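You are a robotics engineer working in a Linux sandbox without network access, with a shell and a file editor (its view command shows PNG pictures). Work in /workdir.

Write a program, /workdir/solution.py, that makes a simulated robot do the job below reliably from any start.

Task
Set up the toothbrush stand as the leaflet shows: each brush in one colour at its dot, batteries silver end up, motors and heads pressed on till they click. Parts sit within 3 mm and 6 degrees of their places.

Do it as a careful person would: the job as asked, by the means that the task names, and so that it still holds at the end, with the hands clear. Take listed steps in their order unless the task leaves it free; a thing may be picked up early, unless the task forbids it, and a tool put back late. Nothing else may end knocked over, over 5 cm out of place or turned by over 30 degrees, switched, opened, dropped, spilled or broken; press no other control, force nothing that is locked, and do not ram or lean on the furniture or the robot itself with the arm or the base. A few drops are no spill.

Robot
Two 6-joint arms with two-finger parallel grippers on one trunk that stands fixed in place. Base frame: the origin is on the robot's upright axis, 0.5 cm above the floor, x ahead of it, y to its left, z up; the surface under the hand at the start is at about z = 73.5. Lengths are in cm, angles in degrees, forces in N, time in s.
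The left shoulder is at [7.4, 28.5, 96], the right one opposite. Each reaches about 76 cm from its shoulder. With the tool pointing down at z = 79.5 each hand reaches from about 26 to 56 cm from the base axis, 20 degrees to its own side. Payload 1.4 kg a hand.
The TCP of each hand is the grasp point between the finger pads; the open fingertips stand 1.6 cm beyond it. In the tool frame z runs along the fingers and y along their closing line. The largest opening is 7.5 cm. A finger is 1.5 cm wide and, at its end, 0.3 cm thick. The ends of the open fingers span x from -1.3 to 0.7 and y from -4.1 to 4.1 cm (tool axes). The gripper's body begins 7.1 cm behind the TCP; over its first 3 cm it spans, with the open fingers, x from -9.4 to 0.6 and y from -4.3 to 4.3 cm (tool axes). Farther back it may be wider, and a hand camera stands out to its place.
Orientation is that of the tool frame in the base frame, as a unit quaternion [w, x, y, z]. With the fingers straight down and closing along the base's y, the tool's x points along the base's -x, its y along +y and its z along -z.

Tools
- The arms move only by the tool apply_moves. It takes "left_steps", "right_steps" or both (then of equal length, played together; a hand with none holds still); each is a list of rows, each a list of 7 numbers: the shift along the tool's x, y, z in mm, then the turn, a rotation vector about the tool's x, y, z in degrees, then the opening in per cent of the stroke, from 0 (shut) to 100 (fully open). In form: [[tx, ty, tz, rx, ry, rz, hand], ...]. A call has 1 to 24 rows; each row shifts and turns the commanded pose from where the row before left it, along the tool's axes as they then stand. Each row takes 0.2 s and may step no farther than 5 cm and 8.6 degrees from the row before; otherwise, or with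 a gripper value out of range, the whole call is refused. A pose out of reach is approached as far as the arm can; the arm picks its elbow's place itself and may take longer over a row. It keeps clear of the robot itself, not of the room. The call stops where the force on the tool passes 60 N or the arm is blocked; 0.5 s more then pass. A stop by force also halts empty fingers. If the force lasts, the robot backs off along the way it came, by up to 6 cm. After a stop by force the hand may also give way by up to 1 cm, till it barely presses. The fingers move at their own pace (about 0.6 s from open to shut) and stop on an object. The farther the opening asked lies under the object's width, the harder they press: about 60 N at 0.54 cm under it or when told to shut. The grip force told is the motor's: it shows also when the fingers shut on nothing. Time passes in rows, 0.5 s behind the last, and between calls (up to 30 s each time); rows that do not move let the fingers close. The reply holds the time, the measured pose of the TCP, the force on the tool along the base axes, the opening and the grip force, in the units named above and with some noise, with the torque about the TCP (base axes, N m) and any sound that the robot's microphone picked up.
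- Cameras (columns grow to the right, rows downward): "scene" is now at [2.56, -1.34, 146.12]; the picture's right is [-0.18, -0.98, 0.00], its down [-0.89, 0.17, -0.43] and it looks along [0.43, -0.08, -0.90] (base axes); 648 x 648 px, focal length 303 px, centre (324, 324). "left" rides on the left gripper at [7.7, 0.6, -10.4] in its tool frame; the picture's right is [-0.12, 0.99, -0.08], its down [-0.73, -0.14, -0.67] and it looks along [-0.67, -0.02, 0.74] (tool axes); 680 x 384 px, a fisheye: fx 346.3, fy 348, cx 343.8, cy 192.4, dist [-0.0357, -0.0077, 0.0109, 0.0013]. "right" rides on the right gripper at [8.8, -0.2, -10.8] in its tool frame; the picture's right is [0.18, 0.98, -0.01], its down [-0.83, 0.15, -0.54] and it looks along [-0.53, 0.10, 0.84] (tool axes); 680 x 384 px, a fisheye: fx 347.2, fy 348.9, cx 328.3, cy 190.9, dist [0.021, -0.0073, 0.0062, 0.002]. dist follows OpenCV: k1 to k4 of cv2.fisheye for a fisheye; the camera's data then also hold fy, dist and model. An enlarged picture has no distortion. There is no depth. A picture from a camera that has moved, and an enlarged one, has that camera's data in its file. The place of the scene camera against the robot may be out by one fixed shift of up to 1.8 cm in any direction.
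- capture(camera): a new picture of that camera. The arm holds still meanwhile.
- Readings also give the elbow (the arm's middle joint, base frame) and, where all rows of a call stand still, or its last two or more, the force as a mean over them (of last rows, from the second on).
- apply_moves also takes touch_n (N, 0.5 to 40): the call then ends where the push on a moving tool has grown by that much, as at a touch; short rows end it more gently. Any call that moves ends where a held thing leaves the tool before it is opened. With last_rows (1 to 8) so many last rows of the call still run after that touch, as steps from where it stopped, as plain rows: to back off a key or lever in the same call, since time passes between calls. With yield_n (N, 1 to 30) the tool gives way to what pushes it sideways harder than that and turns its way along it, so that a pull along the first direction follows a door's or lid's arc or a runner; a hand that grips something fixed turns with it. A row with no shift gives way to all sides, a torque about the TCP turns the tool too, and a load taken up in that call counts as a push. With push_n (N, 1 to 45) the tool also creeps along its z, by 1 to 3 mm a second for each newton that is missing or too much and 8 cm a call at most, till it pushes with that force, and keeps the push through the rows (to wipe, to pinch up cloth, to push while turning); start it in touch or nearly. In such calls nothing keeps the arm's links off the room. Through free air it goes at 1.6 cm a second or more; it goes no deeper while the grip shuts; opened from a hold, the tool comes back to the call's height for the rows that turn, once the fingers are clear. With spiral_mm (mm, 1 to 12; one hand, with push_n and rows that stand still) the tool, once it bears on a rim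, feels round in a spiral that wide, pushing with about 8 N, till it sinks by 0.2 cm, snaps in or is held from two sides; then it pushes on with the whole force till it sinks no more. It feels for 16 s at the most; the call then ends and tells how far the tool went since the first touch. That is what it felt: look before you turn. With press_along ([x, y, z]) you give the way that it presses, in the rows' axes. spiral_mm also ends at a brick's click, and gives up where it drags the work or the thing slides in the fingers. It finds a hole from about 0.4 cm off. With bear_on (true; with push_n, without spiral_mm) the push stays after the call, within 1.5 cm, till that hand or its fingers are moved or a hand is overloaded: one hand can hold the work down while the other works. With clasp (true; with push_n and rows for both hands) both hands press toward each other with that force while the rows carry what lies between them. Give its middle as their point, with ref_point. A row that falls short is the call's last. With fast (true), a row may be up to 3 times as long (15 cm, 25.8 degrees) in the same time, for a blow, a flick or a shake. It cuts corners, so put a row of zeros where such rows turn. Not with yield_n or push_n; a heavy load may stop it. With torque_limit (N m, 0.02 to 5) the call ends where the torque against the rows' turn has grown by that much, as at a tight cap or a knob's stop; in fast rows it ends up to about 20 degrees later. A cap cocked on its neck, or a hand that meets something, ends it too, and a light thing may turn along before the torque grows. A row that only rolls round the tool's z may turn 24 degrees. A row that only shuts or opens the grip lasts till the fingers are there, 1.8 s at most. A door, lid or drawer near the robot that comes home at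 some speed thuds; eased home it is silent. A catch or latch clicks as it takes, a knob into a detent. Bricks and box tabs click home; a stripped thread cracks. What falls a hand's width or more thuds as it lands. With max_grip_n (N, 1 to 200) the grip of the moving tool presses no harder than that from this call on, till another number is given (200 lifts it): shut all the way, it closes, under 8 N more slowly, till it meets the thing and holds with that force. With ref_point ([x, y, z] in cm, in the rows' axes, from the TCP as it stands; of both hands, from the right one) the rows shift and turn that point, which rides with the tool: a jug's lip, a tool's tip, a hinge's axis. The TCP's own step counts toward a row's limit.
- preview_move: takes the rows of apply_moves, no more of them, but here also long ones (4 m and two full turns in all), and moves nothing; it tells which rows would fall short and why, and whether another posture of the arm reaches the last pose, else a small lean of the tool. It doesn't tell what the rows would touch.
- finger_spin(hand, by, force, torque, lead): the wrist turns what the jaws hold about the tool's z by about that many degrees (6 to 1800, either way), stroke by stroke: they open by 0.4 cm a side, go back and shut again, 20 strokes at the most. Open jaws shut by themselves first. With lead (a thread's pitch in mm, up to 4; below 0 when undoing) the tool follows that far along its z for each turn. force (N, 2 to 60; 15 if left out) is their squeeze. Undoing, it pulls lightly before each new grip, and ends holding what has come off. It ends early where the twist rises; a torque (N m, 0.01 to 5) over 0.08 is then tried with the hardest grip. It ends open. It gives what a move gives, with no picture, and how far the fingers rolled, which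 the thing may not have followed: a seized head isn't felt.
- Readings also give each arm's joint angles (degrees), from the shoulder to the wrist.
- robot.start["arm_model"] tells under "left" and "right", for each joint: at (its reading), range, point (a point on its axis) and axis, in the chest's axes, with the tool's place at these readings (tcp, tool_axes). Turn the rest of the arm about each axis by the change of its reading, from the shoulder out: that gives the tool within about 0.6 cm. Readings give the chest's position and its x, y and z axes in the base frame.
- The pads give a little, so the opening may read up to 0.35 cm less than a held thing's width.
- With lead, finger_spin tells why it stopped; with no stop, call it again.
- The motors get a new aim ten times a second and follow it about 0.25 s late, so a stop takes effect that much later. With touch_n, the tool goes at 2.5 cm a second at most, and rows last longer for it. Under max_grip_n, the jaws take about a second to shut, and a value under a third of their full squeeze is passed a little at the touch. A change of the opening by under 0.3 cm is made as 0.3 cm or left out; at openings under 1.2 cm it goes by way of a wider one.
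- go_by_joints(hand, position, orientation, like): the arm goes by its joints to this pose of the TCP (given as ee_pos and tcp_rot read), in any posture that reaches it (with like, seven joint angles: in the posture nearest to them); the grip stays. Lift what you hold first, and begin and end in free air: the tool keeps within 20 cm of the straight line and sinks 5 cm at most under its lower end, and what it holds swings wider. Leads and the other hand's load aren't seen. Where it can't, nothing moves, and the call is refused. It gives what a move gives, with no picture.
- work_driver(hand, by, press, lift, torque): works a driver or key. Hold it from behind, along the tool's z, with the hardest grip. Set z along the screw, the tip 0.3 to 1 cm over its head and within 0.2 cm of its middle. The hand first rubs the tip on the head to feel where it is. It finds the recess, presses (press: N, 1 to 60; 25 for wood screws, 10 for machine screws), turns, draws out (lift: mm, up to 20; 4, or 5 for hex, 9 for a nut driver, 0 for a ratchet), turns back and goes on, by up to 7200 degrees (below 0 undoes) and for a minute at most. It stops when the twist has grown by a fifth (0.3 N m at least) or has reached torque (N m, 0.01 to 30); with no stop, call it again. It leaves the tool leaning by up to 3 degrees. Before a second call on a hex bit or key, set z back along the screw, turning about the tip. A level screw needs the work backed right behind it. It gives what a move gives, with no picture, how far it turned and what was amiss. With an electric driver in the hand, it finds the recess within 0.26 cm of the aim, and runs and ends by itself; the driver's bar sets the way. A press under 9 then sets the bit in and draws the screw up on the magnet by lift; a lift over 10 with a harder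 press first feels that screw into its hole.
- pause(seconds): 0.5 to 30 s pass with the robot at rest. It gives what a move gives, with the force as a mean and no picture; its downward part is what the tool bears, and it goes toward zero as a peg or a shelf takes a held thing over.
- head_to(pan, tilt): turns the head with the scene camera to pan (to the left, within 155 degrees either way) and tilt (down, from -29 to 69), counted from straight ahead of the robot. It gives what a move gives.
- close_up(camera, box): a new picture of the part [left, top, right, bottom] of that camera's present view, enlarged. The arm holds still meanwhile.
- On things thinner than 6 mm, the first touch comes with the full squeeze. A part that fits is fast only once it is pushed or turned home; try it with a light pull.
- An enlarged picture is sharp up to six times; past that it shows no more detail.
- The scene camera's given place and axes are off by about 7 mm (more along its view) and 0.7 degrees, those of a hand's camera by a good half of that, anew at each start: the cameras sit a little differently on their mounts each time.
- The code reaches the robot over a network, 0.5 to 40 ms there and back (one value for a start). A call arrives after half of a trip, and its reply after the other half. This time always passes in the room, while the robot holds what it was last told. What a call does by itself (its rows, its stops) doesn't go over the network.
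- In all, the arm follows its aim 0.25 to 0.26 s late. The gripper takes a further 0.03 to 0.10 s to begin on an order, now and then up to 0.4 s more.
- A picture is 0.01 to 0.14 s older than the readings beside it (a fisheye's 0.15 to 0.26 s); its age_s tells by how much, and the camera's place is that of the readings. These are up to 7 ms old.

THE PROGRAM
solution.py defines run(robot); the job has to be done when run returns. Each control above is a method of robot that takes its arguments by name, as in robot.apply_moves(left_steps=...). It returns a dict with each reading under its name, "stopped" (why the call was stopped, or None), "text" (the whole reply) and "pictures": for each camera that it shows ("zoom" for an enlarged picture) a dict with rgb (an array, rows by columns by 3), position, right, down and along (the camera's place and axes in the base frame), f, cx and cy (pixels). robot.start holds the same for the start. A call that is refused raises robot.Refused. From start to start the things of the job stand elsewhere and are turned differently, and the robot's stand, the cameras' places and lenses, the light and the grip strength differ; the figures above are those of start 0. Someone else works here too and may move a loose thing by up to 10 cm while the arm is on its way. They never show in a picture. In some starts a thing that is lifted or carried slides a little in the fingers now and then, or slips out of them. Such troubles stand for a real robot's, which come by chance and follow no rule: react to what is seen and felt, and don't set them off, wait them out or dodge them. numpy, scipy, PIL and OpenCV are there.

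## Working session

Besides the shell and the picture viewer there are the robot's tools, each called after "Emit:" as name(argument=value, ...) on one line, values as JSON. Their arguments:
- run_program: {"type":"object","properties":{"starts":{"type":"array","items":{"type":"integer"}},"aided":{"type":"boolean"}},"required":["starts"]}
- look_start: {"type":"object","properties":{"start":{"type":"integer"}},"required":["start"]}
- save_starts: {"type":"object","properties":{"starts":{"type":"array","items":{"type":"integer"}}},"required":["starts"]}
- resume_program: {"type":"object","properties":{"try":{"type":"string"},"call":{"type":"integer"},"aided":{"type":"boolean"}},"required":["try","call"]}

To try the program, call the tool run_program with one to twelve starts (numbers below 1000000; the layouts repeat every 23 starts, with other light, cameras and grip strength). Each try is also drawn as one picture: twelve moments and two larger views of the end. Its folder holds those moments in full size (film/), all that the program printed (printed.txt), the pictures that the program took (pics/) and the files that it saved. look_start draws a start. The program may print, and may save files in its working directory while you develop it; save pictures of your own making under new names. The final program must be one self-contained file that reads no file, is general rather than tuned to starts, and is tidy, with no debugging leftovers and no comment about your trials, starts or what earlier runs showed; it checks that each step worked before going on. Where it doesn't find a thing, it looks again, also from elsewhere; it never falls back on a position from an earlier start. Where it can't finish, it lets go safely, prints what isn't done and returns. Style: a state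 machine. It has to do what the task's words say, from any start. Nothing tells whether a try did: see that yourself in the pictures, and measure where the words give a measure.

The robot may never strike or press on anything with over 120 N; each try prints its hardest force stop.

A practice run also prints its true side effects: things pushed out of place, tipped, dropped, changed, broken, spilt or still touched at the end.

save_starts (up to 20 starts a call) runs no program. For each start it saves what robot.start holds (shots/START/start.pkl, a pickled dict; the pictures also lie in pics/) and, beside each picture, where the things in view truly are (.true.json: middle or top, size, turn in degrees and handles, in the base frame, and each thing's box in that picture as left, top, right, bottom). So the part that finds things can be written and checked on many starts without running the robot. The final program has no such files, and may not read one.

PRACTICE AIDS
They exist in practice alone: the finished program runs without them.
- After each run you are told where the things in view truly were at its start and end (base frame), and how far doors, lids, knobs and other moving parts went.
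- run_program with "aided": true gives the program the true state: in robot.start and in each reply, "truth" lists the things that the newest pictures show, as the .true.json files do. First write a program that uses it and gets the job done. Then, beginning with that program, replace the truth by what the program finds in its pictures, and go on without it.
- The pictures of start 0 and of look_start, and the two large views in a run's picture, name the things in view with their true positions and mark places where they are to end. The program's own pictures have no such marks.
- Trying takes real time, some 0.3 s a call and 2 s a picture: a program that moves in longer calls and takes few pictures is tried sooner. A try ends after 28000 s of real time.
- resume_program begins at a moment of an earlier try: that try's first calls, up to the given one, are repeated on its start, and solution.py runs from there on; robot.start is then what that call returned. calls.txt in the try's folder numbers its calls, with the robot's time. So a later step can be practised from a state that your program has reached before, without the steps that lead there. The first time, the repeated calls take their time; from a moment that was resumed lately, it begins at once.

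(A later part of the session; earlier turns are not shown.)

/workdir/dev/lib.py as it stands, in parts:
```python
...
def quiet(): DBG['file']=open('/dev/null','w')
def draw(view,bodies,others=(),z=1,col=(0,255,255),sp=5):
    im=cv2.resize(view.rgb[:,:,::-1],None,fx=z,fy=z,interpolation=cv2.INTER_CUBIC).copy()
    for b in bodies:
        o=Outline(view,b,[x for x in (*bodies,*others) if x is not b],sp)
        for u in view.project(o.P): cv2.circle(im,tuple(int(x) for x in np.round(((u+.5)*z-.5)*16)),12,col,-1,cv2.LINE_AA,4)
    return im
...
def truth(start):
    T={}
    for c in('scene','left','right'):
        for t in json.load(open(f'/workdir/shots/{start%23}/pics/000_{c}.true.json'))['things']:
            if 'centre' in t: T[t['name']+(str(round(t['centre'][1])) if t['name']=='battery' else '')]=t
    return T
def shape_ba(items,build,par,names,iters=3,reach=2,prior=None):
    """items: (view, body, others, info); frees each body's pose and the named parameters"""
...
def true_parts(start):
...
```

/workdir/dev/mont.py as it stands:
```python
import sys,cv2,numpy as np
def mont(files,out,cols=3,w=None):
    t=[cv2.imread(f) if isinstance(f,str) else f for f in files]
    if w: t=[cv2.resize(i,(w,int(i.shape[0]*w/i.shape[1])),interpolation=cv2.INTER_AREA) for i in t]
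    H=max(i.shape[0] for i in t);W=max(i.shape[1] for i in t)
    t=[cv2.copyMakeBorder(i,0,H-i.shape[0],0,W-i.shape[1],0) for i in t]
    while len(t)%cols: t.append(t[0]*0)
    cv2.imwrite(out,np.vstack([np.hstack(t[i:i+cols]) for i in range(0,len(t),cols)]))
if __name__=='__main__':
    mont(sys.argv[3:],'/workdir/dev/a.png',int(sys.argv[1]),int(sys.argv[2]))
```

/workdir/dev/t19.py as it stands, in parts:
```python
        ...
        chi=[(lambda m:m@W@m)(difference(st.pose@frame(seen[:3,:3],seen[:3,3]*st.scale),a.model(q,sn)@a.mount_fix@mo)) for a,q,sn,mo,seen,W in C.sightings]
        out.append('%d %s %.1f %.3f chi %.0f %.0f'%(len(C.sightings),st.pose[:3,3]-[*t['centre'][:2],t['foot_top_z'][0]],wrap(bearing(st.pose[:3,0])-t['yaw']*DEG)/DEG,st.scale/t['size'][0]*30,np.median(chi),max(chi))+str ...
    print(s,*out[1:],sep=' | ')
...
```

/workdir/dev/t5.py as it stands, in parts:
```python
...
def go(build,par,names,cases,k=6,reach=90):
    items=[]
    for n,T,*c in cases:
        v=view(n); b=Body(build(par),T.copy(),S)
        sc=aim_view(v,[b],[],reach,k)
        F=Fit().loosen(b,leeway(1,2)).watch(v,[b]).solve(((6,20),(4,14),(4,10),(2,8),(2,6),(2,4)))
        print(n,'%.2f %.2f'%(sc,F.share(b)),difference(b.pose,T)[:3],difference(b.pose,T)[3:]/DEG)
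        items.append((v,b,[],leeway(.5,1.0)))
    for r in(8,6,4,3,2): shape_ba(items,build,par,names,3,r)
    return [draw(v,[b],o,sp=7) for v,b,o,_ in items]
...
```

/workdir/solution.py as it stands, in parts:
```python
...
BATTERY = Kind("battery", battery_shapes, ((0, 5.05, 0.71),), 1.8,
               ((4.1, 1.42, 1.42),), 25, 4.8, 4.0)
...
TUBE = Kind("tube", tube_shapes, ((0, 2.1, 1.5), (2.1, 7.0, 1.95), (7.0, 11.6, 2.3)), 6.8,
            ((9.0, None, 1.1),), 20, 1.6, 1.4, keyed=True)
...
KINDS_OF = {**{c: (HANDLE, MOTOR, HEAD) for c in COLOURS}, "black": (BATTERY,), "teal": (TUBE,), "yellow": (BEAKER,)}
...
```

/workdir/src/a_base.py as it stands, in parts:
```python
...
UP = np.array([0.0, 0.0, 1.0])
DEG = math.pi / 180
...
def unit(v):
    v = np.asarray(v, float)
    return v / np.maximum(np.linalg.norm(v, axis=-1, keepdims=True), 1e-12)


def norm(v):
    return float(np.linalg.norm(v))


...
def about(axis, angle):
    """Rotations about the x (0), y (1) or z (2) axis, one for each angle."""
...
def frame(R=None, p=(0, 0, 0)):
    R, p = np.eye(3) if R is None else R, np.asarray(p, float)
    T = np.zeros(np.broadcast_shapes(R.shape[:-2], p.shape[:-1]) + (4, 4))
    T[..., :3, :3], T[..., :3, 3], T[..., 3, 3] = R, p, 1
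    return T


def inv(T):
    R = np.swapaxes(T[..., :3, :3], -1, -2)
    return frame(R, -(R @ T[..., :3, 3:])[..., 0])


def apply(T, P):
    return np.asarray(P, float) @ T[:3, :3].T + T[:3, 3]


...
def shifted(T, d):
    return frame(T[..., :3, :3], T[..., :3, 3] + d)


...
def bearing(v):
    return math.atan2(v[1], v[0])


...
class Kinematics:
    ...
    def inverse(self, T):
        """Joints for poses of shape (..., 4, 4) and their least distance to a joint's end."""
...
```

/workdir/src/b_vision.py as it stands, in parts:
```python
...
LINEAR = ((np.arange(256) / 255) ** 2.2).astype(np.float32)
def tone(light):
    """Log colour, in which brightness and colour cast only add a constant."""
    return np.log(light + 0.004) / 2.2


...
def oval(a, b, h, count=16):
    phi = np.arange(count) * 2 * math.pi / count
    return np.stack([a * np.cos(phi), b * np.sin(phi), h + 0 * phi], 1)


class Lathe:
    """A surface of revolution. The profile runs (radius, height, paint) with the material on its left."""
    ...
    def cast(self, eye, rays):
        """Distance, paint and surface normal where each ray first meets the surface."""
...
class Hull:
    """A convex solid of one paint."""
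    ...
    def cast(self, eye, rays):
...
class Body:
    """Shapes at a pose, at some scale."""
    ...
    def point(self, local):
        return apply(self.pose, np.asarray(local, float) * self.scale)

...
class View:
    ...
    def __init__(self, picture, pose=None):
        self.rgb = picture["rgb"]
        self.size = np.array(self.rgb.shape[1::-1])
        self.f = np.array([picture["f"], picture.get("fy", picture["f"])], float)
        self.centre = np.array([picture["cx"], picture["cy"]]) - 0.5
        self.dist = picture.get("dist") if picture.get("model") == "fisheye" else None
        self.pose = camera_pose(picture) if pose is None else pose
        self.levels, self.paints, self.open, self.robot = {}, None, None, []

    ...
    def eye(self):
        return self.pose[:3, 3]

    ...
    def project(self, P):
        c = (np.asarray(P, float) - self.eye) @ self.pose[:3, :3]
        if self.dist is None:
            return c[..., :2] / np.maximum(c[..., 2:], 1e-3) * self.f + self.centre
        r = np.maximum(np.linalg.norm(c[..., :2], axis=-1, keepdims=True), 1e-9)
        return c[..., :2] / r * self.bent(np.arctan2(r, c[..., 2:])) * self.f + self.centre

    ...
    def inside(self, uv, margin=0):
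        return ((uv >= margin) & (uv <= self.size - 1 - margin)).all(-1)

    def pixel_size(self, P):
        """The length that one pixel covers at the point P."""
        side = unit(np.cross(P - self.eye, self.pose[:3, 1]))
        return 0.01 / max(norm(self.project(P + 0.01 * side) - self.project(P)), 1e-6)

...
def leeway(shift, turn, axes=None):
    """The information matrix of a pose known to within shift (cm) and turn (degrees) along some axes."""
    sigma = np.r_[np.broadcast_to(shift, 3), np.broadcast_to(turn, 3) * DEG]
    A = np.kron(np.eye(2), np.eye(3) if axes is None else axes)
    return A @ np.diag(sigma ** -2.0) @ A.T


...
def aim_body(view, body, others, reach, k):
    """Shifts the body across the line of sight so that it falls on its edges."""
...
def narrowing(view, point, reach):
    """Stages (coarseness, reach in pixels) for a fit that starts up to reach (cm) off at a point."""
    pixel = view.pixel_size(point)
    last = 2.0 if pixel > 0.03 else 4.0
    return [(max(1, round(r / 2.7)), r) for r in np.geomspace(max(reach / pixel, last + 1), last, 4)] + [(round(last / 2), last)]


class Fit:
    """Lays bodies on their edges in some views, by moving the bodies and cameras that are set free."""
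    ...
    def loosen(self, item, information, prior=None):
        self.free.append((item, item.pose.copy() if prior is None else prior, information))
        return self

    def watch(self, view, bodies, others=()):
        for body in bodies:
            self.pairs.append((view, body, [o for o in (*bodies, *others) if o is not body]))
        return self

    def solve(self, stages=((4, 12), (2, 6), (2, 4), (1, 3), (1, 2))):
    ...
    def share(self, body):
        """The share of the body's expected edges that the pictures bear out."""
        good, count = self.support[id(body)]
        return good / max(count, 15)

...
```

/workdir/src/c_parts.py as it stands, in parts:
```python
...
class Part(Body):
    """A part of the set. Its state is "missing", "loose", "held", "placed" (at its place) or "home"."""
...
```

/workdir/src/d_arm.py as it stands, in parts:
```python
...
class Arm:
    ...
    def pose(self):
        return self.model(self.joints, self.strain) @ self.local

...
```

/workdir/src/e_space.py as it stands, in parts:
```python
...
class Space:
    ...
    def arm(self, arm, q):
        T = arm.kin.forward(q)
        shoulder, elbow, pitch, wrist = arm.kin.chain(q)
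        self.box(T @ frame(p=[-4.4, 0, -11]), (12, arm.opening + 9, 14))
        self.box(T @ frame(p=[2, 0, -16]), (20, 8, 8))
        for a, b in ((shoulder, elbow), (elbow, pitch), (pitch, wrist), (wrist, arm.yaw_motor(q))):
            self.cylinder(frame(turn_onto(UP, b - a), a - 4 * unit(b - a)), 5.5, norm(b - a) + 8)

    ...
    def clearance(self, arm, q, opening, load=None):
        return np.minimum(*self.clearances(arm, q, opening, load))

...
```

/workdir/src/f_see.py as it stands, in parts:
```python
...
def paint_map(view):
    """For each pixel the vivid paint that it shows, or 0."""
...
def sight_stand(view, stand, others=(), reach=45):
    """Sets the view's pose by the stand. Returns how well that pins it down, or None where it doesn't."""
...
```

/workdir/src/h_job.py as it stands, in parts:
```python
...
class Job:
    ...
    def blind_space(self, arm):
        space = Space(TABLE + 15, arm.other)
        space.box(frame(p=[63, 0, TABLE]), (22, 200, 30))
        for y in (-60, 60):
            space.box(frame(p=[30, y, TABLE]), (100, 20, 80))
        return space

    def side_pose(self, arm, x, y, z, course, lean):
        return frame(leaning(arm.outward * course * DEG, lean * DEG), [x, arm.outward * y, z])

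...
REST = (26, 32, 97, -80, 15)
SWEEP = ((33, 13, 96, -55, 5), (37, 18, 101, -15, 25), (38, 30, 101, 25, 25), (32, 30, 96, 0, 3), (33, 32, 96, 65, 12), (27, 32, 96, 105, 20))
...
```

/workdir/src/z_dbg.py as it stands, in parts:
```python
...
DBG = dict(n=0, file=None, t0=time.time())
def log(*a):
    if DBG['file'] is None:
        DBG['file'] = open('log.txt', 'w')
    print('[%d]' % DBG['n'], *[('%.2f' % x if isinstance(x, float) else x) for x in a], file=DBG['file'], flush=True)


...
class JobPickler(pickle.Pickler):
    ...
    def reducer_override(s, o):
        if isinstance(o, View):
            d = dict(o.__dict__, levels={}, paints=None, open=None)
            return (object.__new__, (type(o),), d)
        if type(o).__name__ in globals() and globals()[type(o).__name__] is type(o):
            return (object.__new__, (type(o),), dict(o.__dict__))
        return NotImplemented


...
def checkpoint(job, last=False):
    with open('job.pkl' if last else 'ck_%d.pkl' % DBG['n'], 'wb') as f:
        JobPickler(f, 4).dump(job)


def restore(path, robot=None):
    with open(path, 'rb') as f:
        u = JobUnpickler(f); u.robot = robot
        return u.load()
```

View /workdir/dev/a.png

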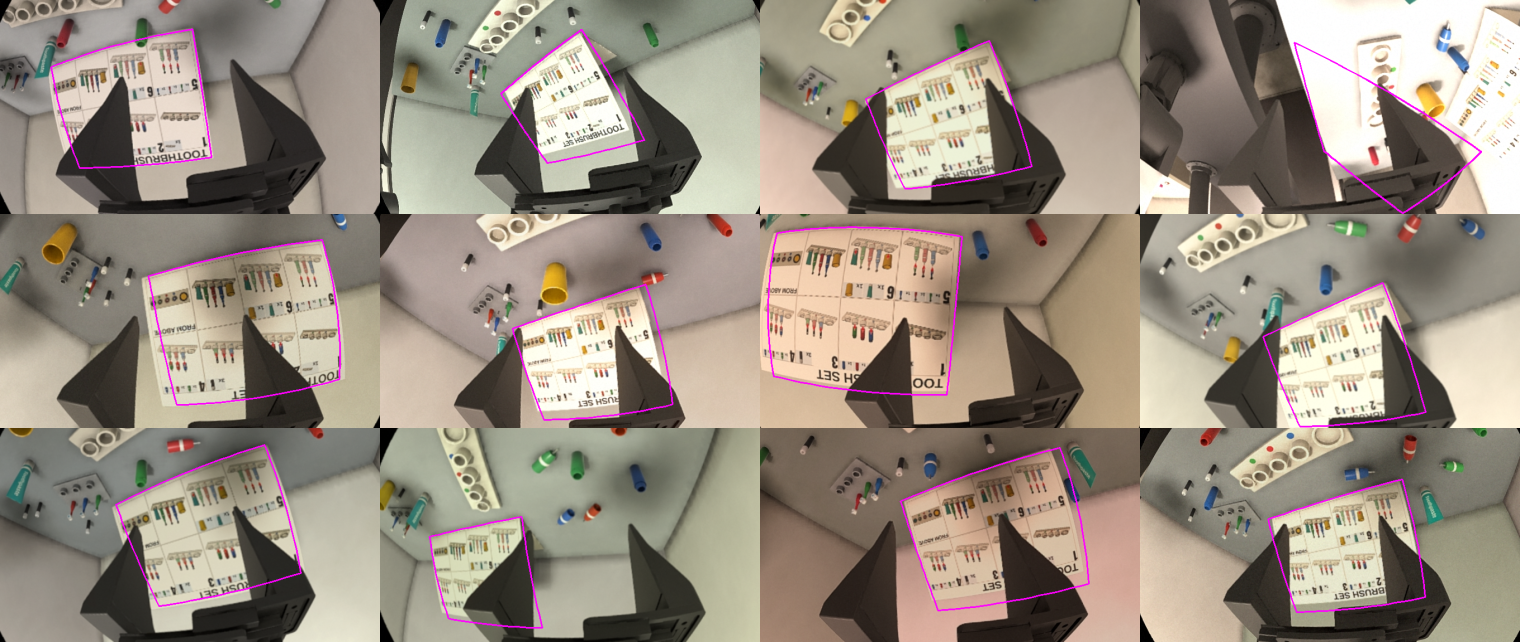

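```bash
cd /workdir && python3 - <<'E'
p='src/g_find.py'; s=open(p).read()
s=s.replace('''* np.mean(printed, 0)
''','''* np.prod(np.abs(printed), 0) ** (1 / len(printed))
        score[np.abs(ticks) < 28, :half + int(6 / cell)] = 0
''')
s=s.replace('''        for i, height in enumerate(heights):
            uv = view.project(plane''','''        usable = np.uint8(open_map(view) & (cv2.erode(view.rgb.min(2), np.ones((9, 9))) < 235))
        for i, height in enumerate(heights):
            uv = view.project(plane''').replace("cv2.remap(np.uint8(open_map(view)), uv","cv2.remap(usable, uv")
s+='''

def shows(view, part, others):
    """Whether the part's colour is where it should be in a view: True, False, or None if the view can't tell."""
    points = part.point(np.outer(part.kind.patch * np.array([0.5, 0.8, 1.2, 1.5]), UP))
    uv, away = view.project(points), np.linalg.norm(points - view.eye, axis=1)
    if not view.inside(uv, 8).all() or view.pixel_size(points[0]) > 0.17 or abs(unit(points[0] - view.eye) @ part.axis) > 0.95:
        return None
    u, v = uv.round().astype(int).T
    if not open_map(view)[v, u].all() or (cast(others, view.eye, unit(points - view.eye))[0] < away).any():
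        return None
    r = math.ceil(0.8 / view.pixel_size(points[0]))
    mask = colour_mask(view, part.colour)
    return sum(mask[max(b - r, 0):b + r, max(a - r, 0):a + r].any() for a, b in zip(u, v)) >= 2


def census(views, wanted, known, stand, leaflet, shoulders):
    """Looks in some views for the wanted parts, and sets those that it finds where it finds them."""
    def on_table(p):
        if leaflet is not None and (np.abs(apply(inv(leaflet), p)[:2] - (40, 0)) < (40, LEAFLET_WIDTH / 2 - 3)).all():
            return False
        return p[0] > -12 and min(norm((p - s)[:2]) for s in shoulders) < 85

    def clash(a, b):
        return norm((a.middle - b.middle)[:2]) < 0.9 * (a.kind.radius + b.kind.radius) + 0.3

    others, groups = [stand, *known], []
    for view, colour in itertools.product(views, {part.colour for part in wanted}):
        for merit, part in glimpses(view, colour, stand.pose[2, 3], stand.scale, others, on_table):
            groups.append((merit - 0.22, part, view))
    rated = []
    for merit, part, view in groups:
        same = [(m, p, v) for m, p, v in groups if (p.kind, p.colour) == (part.kind, part.colour) and m > 0
                and norm(p.middle - part.middle) < 0.9 + 0.5 * part.kind.radius and p.axis @ part.axis > 0.85]
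        if same and merit >= max(m for m, _, _ in same):
            score = sum(max([m for m, _, w in same if w is v] or [0]) for v in views)
            score -= 0.3 * [shows(v, part, others) for v in views].count(False)
            weights = [m / v.pixel_size(p.middle) ** 2 * unit(p.middle - v.eye)[2] ** 2 for m, p, v in same]
            rated.append((score, part, np.average([p.middle for _, p, _ in same], 0, weights)))
    taken = list(known)
    for score, found, middle in sorted(rated, key=lambda r: -r[0]):
        found.pose = shifted(found.pose, middle - found.middle)
        part = next((p for p in wanted if p not in taken and (p.kind, p.colour) == (found.kind, found.colour)), None)
        free = not any(clash(found, other) for other in taken)
        if score > 0.1 and free: log('census', found, score, found.middle, found.upright, part is not None)  #DBG
        if score > 0.15 and part and free:
            part.pose, part.scale, part.state = found.pose, found.scale, "loose"
            taken.append(part)
'''
s=s.replace('''    light = cv2.GaussianBlur(tone(LINEAR)[view.rgb.max(2)], (0, 0), 0.9)
    small = cv2.resize(light, None, fx=90 / view.f[0], fy=90 / view.f[0], interpolation=cv2.INTER_AREA)
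    ground = cv2.resize(cv2.morphologyEx(small, cv2.MORPH_CLOSE, np.ones((13, 13))), tuple(view.size))
    return (light < ground - 0.55) & (paint_map(view) == 0) & open_map(view)
''','''    if view.dark is None:
        light = cv2.GaussianBlur(tone(LINEAR)[view.rgb.max(2)], (0, 0), 0.9)
        small = cv2.resize(light, None, fx=90 / view.f[0], fy=90 / view.f[0], interpolation=cv2.INTER_AREA)
        ground = cv2.resize(cv2.morphologyEx(small, cv2.MORPH_CLOSE, np.ones((13, 13))), tuple(view.size))
        view.dark = (light < ground - 0.55) & (paint_map(view) == 0) & open_map(view)
    return view.dark
''')
open(p,'w').write(s)
E
sed -i 's/self.levels, self.paints, self.open, self.robot = {}, None, None, \[\]/self.levels, self.robot = {}, []\n        self.paints = self.open = self.dark = None/' src/b_vision.py
sed -i 's/open=None)/open=None, dark=None)/' src/z_dbg.py; echo "View.dark=None" >> dev/lib.py
cat > dev/t22.py <<'E'
exec(open('/workdir/dev/lib.py').read())
import io
for s in map(int,sys.argv[1:]):
    job=restore('/workdir/dev/j%d/job.pkl'%s); st=job.stand; t0=time.time(); DBG['file']=io.StringIO()
    T=find_leaflet(job.views[:14],st)
    parts=[Part(k,c) for c,ks in KINDS_OF.items() for k in ks for _ in range(3 if k is BATTERY else 1)]
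    census(job.views[:14],parts,[],st,T,[a.kin.base for a in job.arms])
    L=DBG['file'].getvalue().strip().split('\n'); TP=true_parts(s); off=st.pose[:2,3]-truth(s)['toothbrush stand']['centre'][:2]
    print(s,'%.1fs'%(time.time()-t0),L[0][4:]); print('   weak:',*[l[11:] for l in L if l.endswith('True')][-2:],'\n   extra:',*[l[11:] for l in L if l.endswith('False')][:3])
    for p in parts:
        if p.state!='loose': print('   MISSING',p); continue
        t=min((t for t in TP if t[0] is p.kind and t[1]==p.colour),key=lambda t:norm(t[2][:2]-p.middle[:2]))
        e=norm(t[2][:2]+off-p.middle[:2])
        if e>1.2 or (t[4]<10)!=p.upright: print('   OFF',p,p.middle,t[2],p.upright)
    job.parts,job.leaflet=parts,T; os.chdir('/workdir/dev/j%d'%s); checkpoint(job,True)
E
(python3 dev/t22.py 0 1 2 3 4 5 > /tmp/a.txt &  python3 dev/t22.py 7 8 10 11 12 13 > /tmp/b.txt; wait); cat /tmp/a.txt /tmp/b.txt
```

```text
0 14.6s leaflet 0.35 (array([56.09, -6.35]), -12.5)
   weak: tube 0.52 [ 44.   -17.32  79.42] True True beaker 0.39 [ 21.69 -39.61  77.97] True True 
   extra: battery 0.35 [82.92 15.69 74.41] False False battery 0.16 [88.63 11.24 76.22] True False battery 0.12 [55.86  4.92 74.44] False False
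1 15.1s leaflet 0.45 (array([70.11, -9.42]), 19.0)
   weak: red motor 0.97 [38.78 27.61 75.96] False True tube 0.27 [ 66.49 -32.28  80.13] True True 
   extra: battery 0.35 [ 86.52 -31.36  75.38] False False green motor 0.12 [74.55 27.38 78.06] True False
2 14.0s leaflet 0.36 (array([66.08,  1.05]), 8.5)
   weak: blue handle 0.83 [37.31 33.1  76.21] True True tube 0.11 [ 32.34 -36.24  78.28] True True 
   extra: battery 0.39 [ 79.33 -17.59  73.52] False False red head 0.20 [29.88 35.59 73.48] False False battery 0.13 [11.63 48.78 75.2 ] True False
   MISSING red handle
   MISSING tube
3 16.1s leaflet 0.18 (array([71.73, 10.93]), 8.5)
   weak: green head 1.05 [ 65.07 -11.29  78.16] True True battery 0.35 [67.63 13.28 76.76] True True 
   extra: blue handle 0.47 [65.   18.42 75.67] False False battery 0.15 [85.86 -6.78 75.01] False False blue handle 0.14 [64.41 18.02 75.62] False False
   MISSING tube
4 16.1s leaflet 0.44 (array([57.4 , 22.02]), -2.0)
   weak: tube 0.35 [ 32.56 -31.98  78.53] True True green handle 0.26 [19.18 35.89 76.5 ] True True 
   extra: green motor 0.22 [18.51 38.89 76.5 ] True False battery 0.16 [31.16  4.27 75.51] True False battery 0.13 [81.49 56.18 75.49] True False
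   OFF tube [ 32.56 -31.98  78.53] [ 31.7 -29.9  78.5] True
5 20.0s leaflet 0.32 (array([68.22, 12.25]), 16.0)
   weak: tube 0.88 [ 78.08 -13.79  79.95] True True green handle 0.41 [27.36 44.48 77.94] True True 
   extra: red head 0.42 [65.1 -8.6 75.3] False False green head 0.25 [63.74 -1.48 75.32] False False battery 0.19 [ 37.45 -54.29  75.31] False False
   OFF tube [ 78.08 -13.79  79.95] [ 76.7 -14.9  80.1] True
7 12.2s leaflet 0.34 (array([52.14, 15.88]), 5.5)
   weak: green head 0.52 [ 48.65 -16.88  78.29] True True tube 0.43 [42.96  2.49 80.  ] True True 
   extra: green head 0.20 [40.45 31.35 75.23] False False battery 0.16 [32.07 -3.4  76.92] True False red motor 0.15 [41.93 54.07 77.93] True False
   MISSING green handle
8 16.1s leaflet 0.33 (array([68.46,  1.84]), 17.5)
   weak: red handle 0.36 [38.77 38.14 75.53] False True green handle 0.29 [32.7  26.62 77.63] True True 
   extra: battery 0.59 [ 87.47 -14.45  74.94] False False red head 0.26 [ 62.71 -31.6   74.97] False False battery 0.24 [ 87.45 -21.59  74.92] False False
   OFF red handle [38.77 38.14 75.53] [40.  35.6 77.5] False
   OFF green handle [32.7  26.62 77.63] [34.1 24.8 77.5] True
   OFF tube [57.69 -0.31 79.67] [57.4 -2.2 79.6] True
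10 15.8s leaflet 0.45 (array([60.87, 10.62]), 2.5)
   weak: blue motor 0.47 [37.08 30.81 74.54] False True tube 0.34 [ 33.9  -17.84  78.68] True True 
   extra: tube 0.16 [ 34.06 -21.13  78.64] True False battery 0.15 [40.44  2.02 75.63] True False blue head 0.12 [35.36 32.68 73.95] False False
11 16.0s leaflet 0.35 (array([ 60.17, -27.48]), -5.0)
   weak: battery 0.80 [ 31.14 -52.74  76.99] True True tube 0.31 [ 41.44 -29.25  79.99] True True 
   extra: blue motor 0.43 [66.18  9.23 75.93] False False battery 0.24 [ 69.13 -60.14  75.3 ] False False battery 0.17 [ 68.13 -50.99  75.33] False False
12 15.2s leaflet 0.42 (array([61.4 , 19.89]), 13.0)
   weak: tube 0.51 [56.3  44.54 78.73] True True green handle 0.44 [ 33.24 -25.93  76.61] True True 
   extra: blue motor 0.32 [71.57 47.66 76.61] True False green head 0.24 [40.05 48.6  73.84] False False tube 0.17 [57.42 47.52 78.75] True False
   MISSING red handle
13 22.3s leaflet 0.41 (array([64.37,  7.55]), 4.0)
   weak: green motor 1.00 [59.69 43.02 74.48] False True tube 0.91 [68.67 35.86 78.81] True True 
   extra: battery 0.20 [86.31 29.52 75.62] True False green motor 0.15 [60.93 46.51 74.46] False False tube 0.12 [75.78 34.32 74.5 ] False False
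```

```bash
cd /workdir && cat > dev/t23.py <<'E'
exec(open('/workdir/dev/lib.py').read())
quiet(); ims=[]
for s,c,kind in eval(sys.argv[1]):
    job=restore('/workdir/dev/j%d/job.pkl'%s); st=job.stand; t=[t for t in true_parts(s) if t[0] is kind and t[1]==c][0]; n=0
    for i,v in enumerate(job.views[:14]):
        uv=v.project(t[2])
        if not v.inside(uv,10) or not open_map(v)[int(uv[1]),int(uv[0])] or n>=5: continue
        n+=1
        G=[(m,p) for m,p in glimpses(v,c,st.pose[2,3],st.scale,[st],lambda p:norm(p[:2]-t[2][:2])<6) if p.kind is kind]
        im=draw(v,[p for m,p in G[:1]],v.screens,3,sp=3)
        m=cv2.resize(np.uint8(colour_mask(v,c)),None,fx=3,fy=3,interpolation=cv2.INTER_NEAREST); im[cv2.morphologyEx(m,cv2.MORPH_GRADIENT,np.ones((2,2)))>0]=(255,0,255)
        im=cv2.getRectSubPix(im,(300,300),tuple(float(x) for x in uv*3))
        cv2.putText(im,'%d:%d '%(s,i)+' '.join('%.2f %.2f'%(p.overlap,p.share) for m,p in G),(3,18),0,.6,(0,0,0),2); ims.append(im)
mont(ims,'/workdir/dev/a.png',5)
E
python3 dev/t23.py "[(2,'red',HANDLE),(8,'red',HANDLE),(4,'teal',TUBE)]"
```

```text
(no output)
```

View /workdir/dev/a.png

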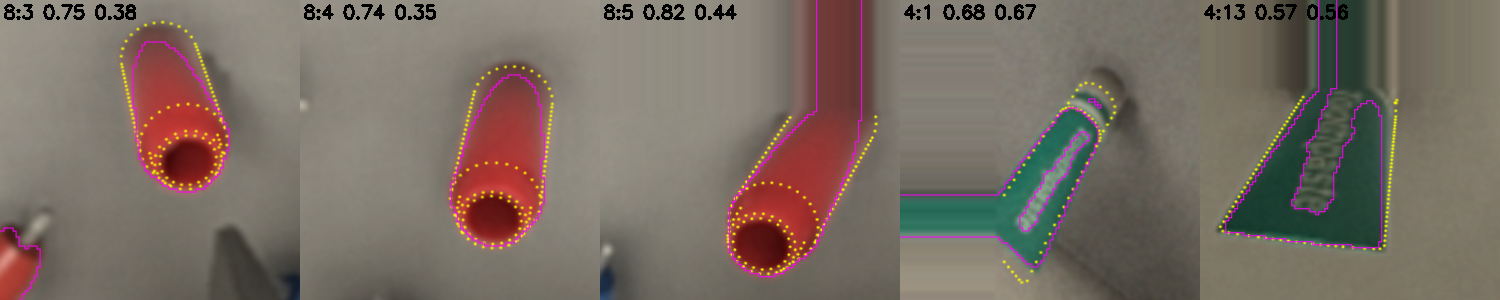

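```bash
cd /workdir && cat > dev/t24.py <<'E'
exec(open('/workdir/dev/lib.py').read())
quiet(); C=[]
for s in (0,2,4,5,7,8,10,11,12,13):
    job=restore('/workdir/dev/j%d/job.pkl'%s); st=job.stand; t=[t for t in true_parts(s) if t[0] is TUBE][0]
    off=st.pose[:3,3]-[*truth(s)['toothbrush stand']['centre'][:2],truth(s)['toothbrush stand']['foot_top_z'][0]]
    for i,v in enumerate(job.views):
        c=t[2]+off; uv=v.project(c+np.array([[0,0,-6],[0,0,6],[0,0,0]]))
        if v.inside(uv,20).all() and all(open_map(v)[int(b),int(a)] for a,b in uv):
            if i>=14: sight_stand(v,st,reach=12)
            C.append((norm(uv[0]-uv[1]),s,i,v,frame(about(2,t[3]*DEG),[*c[:2],st.pose[2,3]]),st.scale,uv[2]))
C.sort(key=lambda c:-c[0]); C=C[:18]
ims=[]
for l,s,i,v,T,k,uv in C:
    n=int(l*1.35); im=cv2.resize(cv2.getRectSubPix(v.rgb[:,:,::-1].copy(),(n,n),tuple(map(float,uv))),(250,250),interpolation=cv2.INTER_CUBIC)
    cv2.putText(im,'%d:%d az %d'%(s,i,bearing(apply(inv(T),v.eye))/DEG),(3,18),0,.6,(0,0,255),2); ims.append(im)
mont(ims,'/workdir/dev/a.png',6)
os.chdir('/tmp'); checkpoint(C,True); os.rename('job.pkl','tubes.pkl')
E
python3 dev/t24.py
```

```text
(no output)
```

View /workdir/dev/a.png

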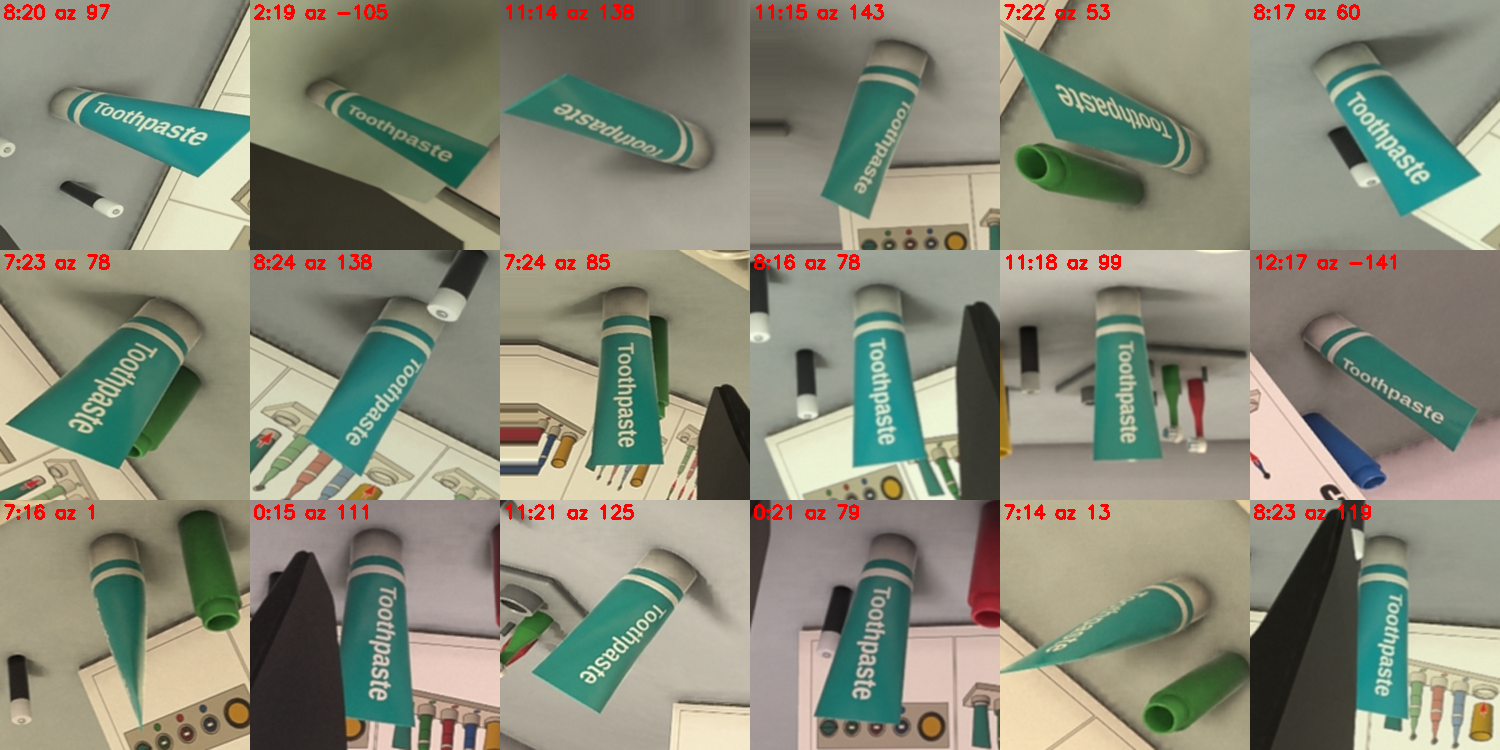

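```bash
cd /workdir && cat > dev/t25.py <<'E'
exec(open('/workdir/dev/lib.py').read())
C=restore('/tmp/tubes.pkl'); c='teal'; base={}
def H(i,pts):
    h=Hull(pts,c)
    if i in base and np.abs(base[i].pts-h.pts).max()<1e-3:
        import copy; g=copy.copy(base[i]); g.pts=h.pts; return g
    base[i]=h; return h
def build(p):
    r=p['r']; S=[(p['a0'],p['b0'],p['h2']),(p['a1'],p['b1'],6),(p['a2'],p['b2'],9),(p['a3'],p['b3'],p['top'])]
    return [H(i,np.vstack([oval(*a,24),oval(*b,24)])) for i,(a,b) in enumerate(zip(S,S[1:]))]+[Lathe([(0,0,'white'),(p['rc'],0,'white'),(p['rc'],p['h0'],c),(r,p['h0'],c),(r,p['h1'],'white'),(r,p['h2'],c),(r-.1,p['h2']+.1,c)])]
par=dict(r=1.62,rc=1.5,h0=2.0,h1=2.7,h2=3.3,a0=1.62,b0=1.62,a1=1.75,b1=1.2,a2=2.05,b2=.55,a3=2.32,b3=.06,top=11.6)
items=[]
for l,s,i,v,T,k,uv in C:
    b=Body(build(par),T,k); aim_body(v,b,v.screens,24,3)
    F=Fit().loosen(b,leeway([1,1,.1],[.2,.2,3])).watch(v,[b],v.screens).solve(narrowing(v,T[:3,3],.5)); print('%.2f'%F.share(b),end=' ')
    items.append((v,b,v.screens,leeway([.3,.3,.02],[.05,.05,1])))
for r in(4,3,2): shape_ba(items,build,par,[n for n in par if n not in('a0','b0')],2,r)
ims=[]
for (v,b,o,_),cc in zip(items,C):
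    n=int(cc[0]*1.35); ims.append(cv2.resize(cv2.getRectSubPix(draw(v,[b],o,2,sp=4),(2*n,2*n),tuple(map(float,cc[6]*2))),(330,330),interpolation=cv2.INTER_AREA))
mont([ims[i] for i in(4,8,12,16)],'/workdir/dev/a.png',4)
E
python3 dev/t25.py
cat > dev/t26.py <<'E'
exec(open('/workdir/dev/lib.py').read())
quiet()
jobs=[restore('/workdir/dev/j%d/job.pkl'%s) for s in(0,2,4,8)]
cams=[(a,next(v for v in j.views if v.arm is a)) for j in jobs for a in j.arms]
for a,v in cams: v.robot=[]; open_map(v)
X,Y=np.meshgrid(np.arange(0,84,4.),np.arange(-64,65,4.)); G=np.stack([X,Y,0*X+73.7],-1).reshape(-1,3)
P=np.array([t[2] for s in range(23) for t in true_parts(s)]); P=np.vstack([P,P*[1,-1,1]])
W=np.exp(-((G[:,None,:2]-P[:,:2])**2).sum(2)/60).sum(1); W=np.minimum(W,3)**.7
job=jobs[0]; arm=job.arms[0]; sp=job.blind_space(arm)
def cover(spot):
    out=[]
    for a,v in cams:
        v.pose=job.side_pose(a,*spot)@v.in_tool; ok=np.ones(len(G),bool)
        for z in(0,8):
            uv=v.project(G+z*UP); ins=v.inside(uv,14); ok&=ins; u=np.where(ins[:,None],uv,0).astype(int); ok&=v.open[u[:,1],u[:,0]]
        d=G+3*UP-v.eye; r=np.linalg.norm(d,axis=1); el=-d[:,2]/r
        s=(v.eye[2]-87)/-d[:,2]; c=v.eye+d*s[:,None]; ok&=~((c[:,0]<18)&(abs(c[:,1])<45))
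        out.append(ok*np.clip((75-r)/30,0,1)*np.clip((el-.3)/.2,0,1)*np.clip((1.03-el)/.1,0,1))
    out=np.array(out); return out[0::2]+out[1::2]
cand=[]
for spot in itertools.product((22,28,34,40),(8,18,28,38),(96,101),range(-105,106,15),(-10,5,20)):
    q,room=arm.kin.inverse(job.side_pose(arm,*spot))
    if room>4*DEG and q[0]<12*DEG and sp.clearance(arm,q[None],7.5)[0]>1: cand.append(spot)
CV=np.array([cover(s) for s in cand]); print(len(cand))
val=lambda c:(W*(1-np.exp(-c/1.3))).mean(-2).sum(-1)/W.sum()
rest=cover(REST); print('old',val(rest+sum(cover(s) for s in SWEEP)))
for n in(6,7):
    ch=list(np.random.default_rng(0).integers(len(cand),size=n))
    for it in range(40):
        k=it%n; ch[k]=val(rest+CV[ch].sum(0)-CV[ch[k]]+CV).argmax()
    tot=rest+CV[ch].sum(0); print(val(tot),sorted([cand[i] for i in ch],key=lambda s:s[3]))
for row in (tot.min(0)*(W>.15)).reshape(X.shape).T[::-1]: print(''.join('%d'%min(9,round(x)) if x>0 else '.' for x in row[::-1]))
E
python3 dev/t26.py
```

```text
0.67 0.84 0.43 0.61 0.67 0.81 0.61 0.79 0.79 0.75 0.74 0.77 0.52 0.84 0.84 0.85 0.43 0.84 18 med res 0.30 r=1.595(0.006) rc=1.525(0.006) h0=2.090(0.013) h1=2.728(0.013) h2=3.255(0.010) a1=1.837(0.009) b1=1.168(0.020) a2=2.096(0.009) b2=0.593(0.026) a3=2.330(0.011) b3=0.127(0.023) top=11.618(0.013)
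18 med res 0.25 r=1.599(0.006) rc=1.528(0.006) h0=2.089(0.013) h1=2.727(0.013) h2=3.251(0.010) a1=1.843(0.010) b1=1.185(0.021) a2=2.103(0.009) b2=0.626(0.026) a3=2.337(0.012) b3=0.130(0.022) top=11.616(0.013)
18 med res 0.23 r=1.604(0.007) rc=1.530(0.006) h0=2.085(0.014) h1=2.726(0.013) h2=3.247(0.010) a1=1.845(0.011) b1=1.197(0.024) a2=2.105(0.009) b2=0.640(0.029) a3=2.340(0.012) b3=0.118(0.024) top=11.617(0.013)
753
old 0.7713602060743401
0.8436898802606635 [(40, 8, 96, -60, 20), (28, 18, 101, 0, 5), (40, 28, 96, 60, 20), (40, 8, 96, 60, 20), (40, 28, 96, 75, 20), (40, 28, 96, 105, 20)]
0.87671063354887 [(40, 8, 96, -60, 20), (40, 8, 101, -45, 20), (28, 28, 101, -15, 5), (40, 28, 96, 60, 20), (40, 28, 96, 75, 20), (40, 28, 96, 90, 20), (40, 28, 96, 105, 20)]
...011111111122222212111111011...
..11112222221222322222222211101..
..12222332324333332333333222121..
112223333433333323233533232322211
112233343443323323334334333333211
123333333443223343342343433433221
223344343442333343533334334443332
233444542333443243444332235444322
123445532233342232344333145544322
234455541234433343334333135544321
223445512233223444322333215544432
223333312332354444552332225544432
222332321244444334454442123333322
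123333221234344334454331133333321
223222221233334334334331233333322
123323221122223332323321233333221
1222322221221.....112222123332110
11123222111..........111122322111
111212211..............1112211111
0.0011.....................1100.0
0...............................0
```

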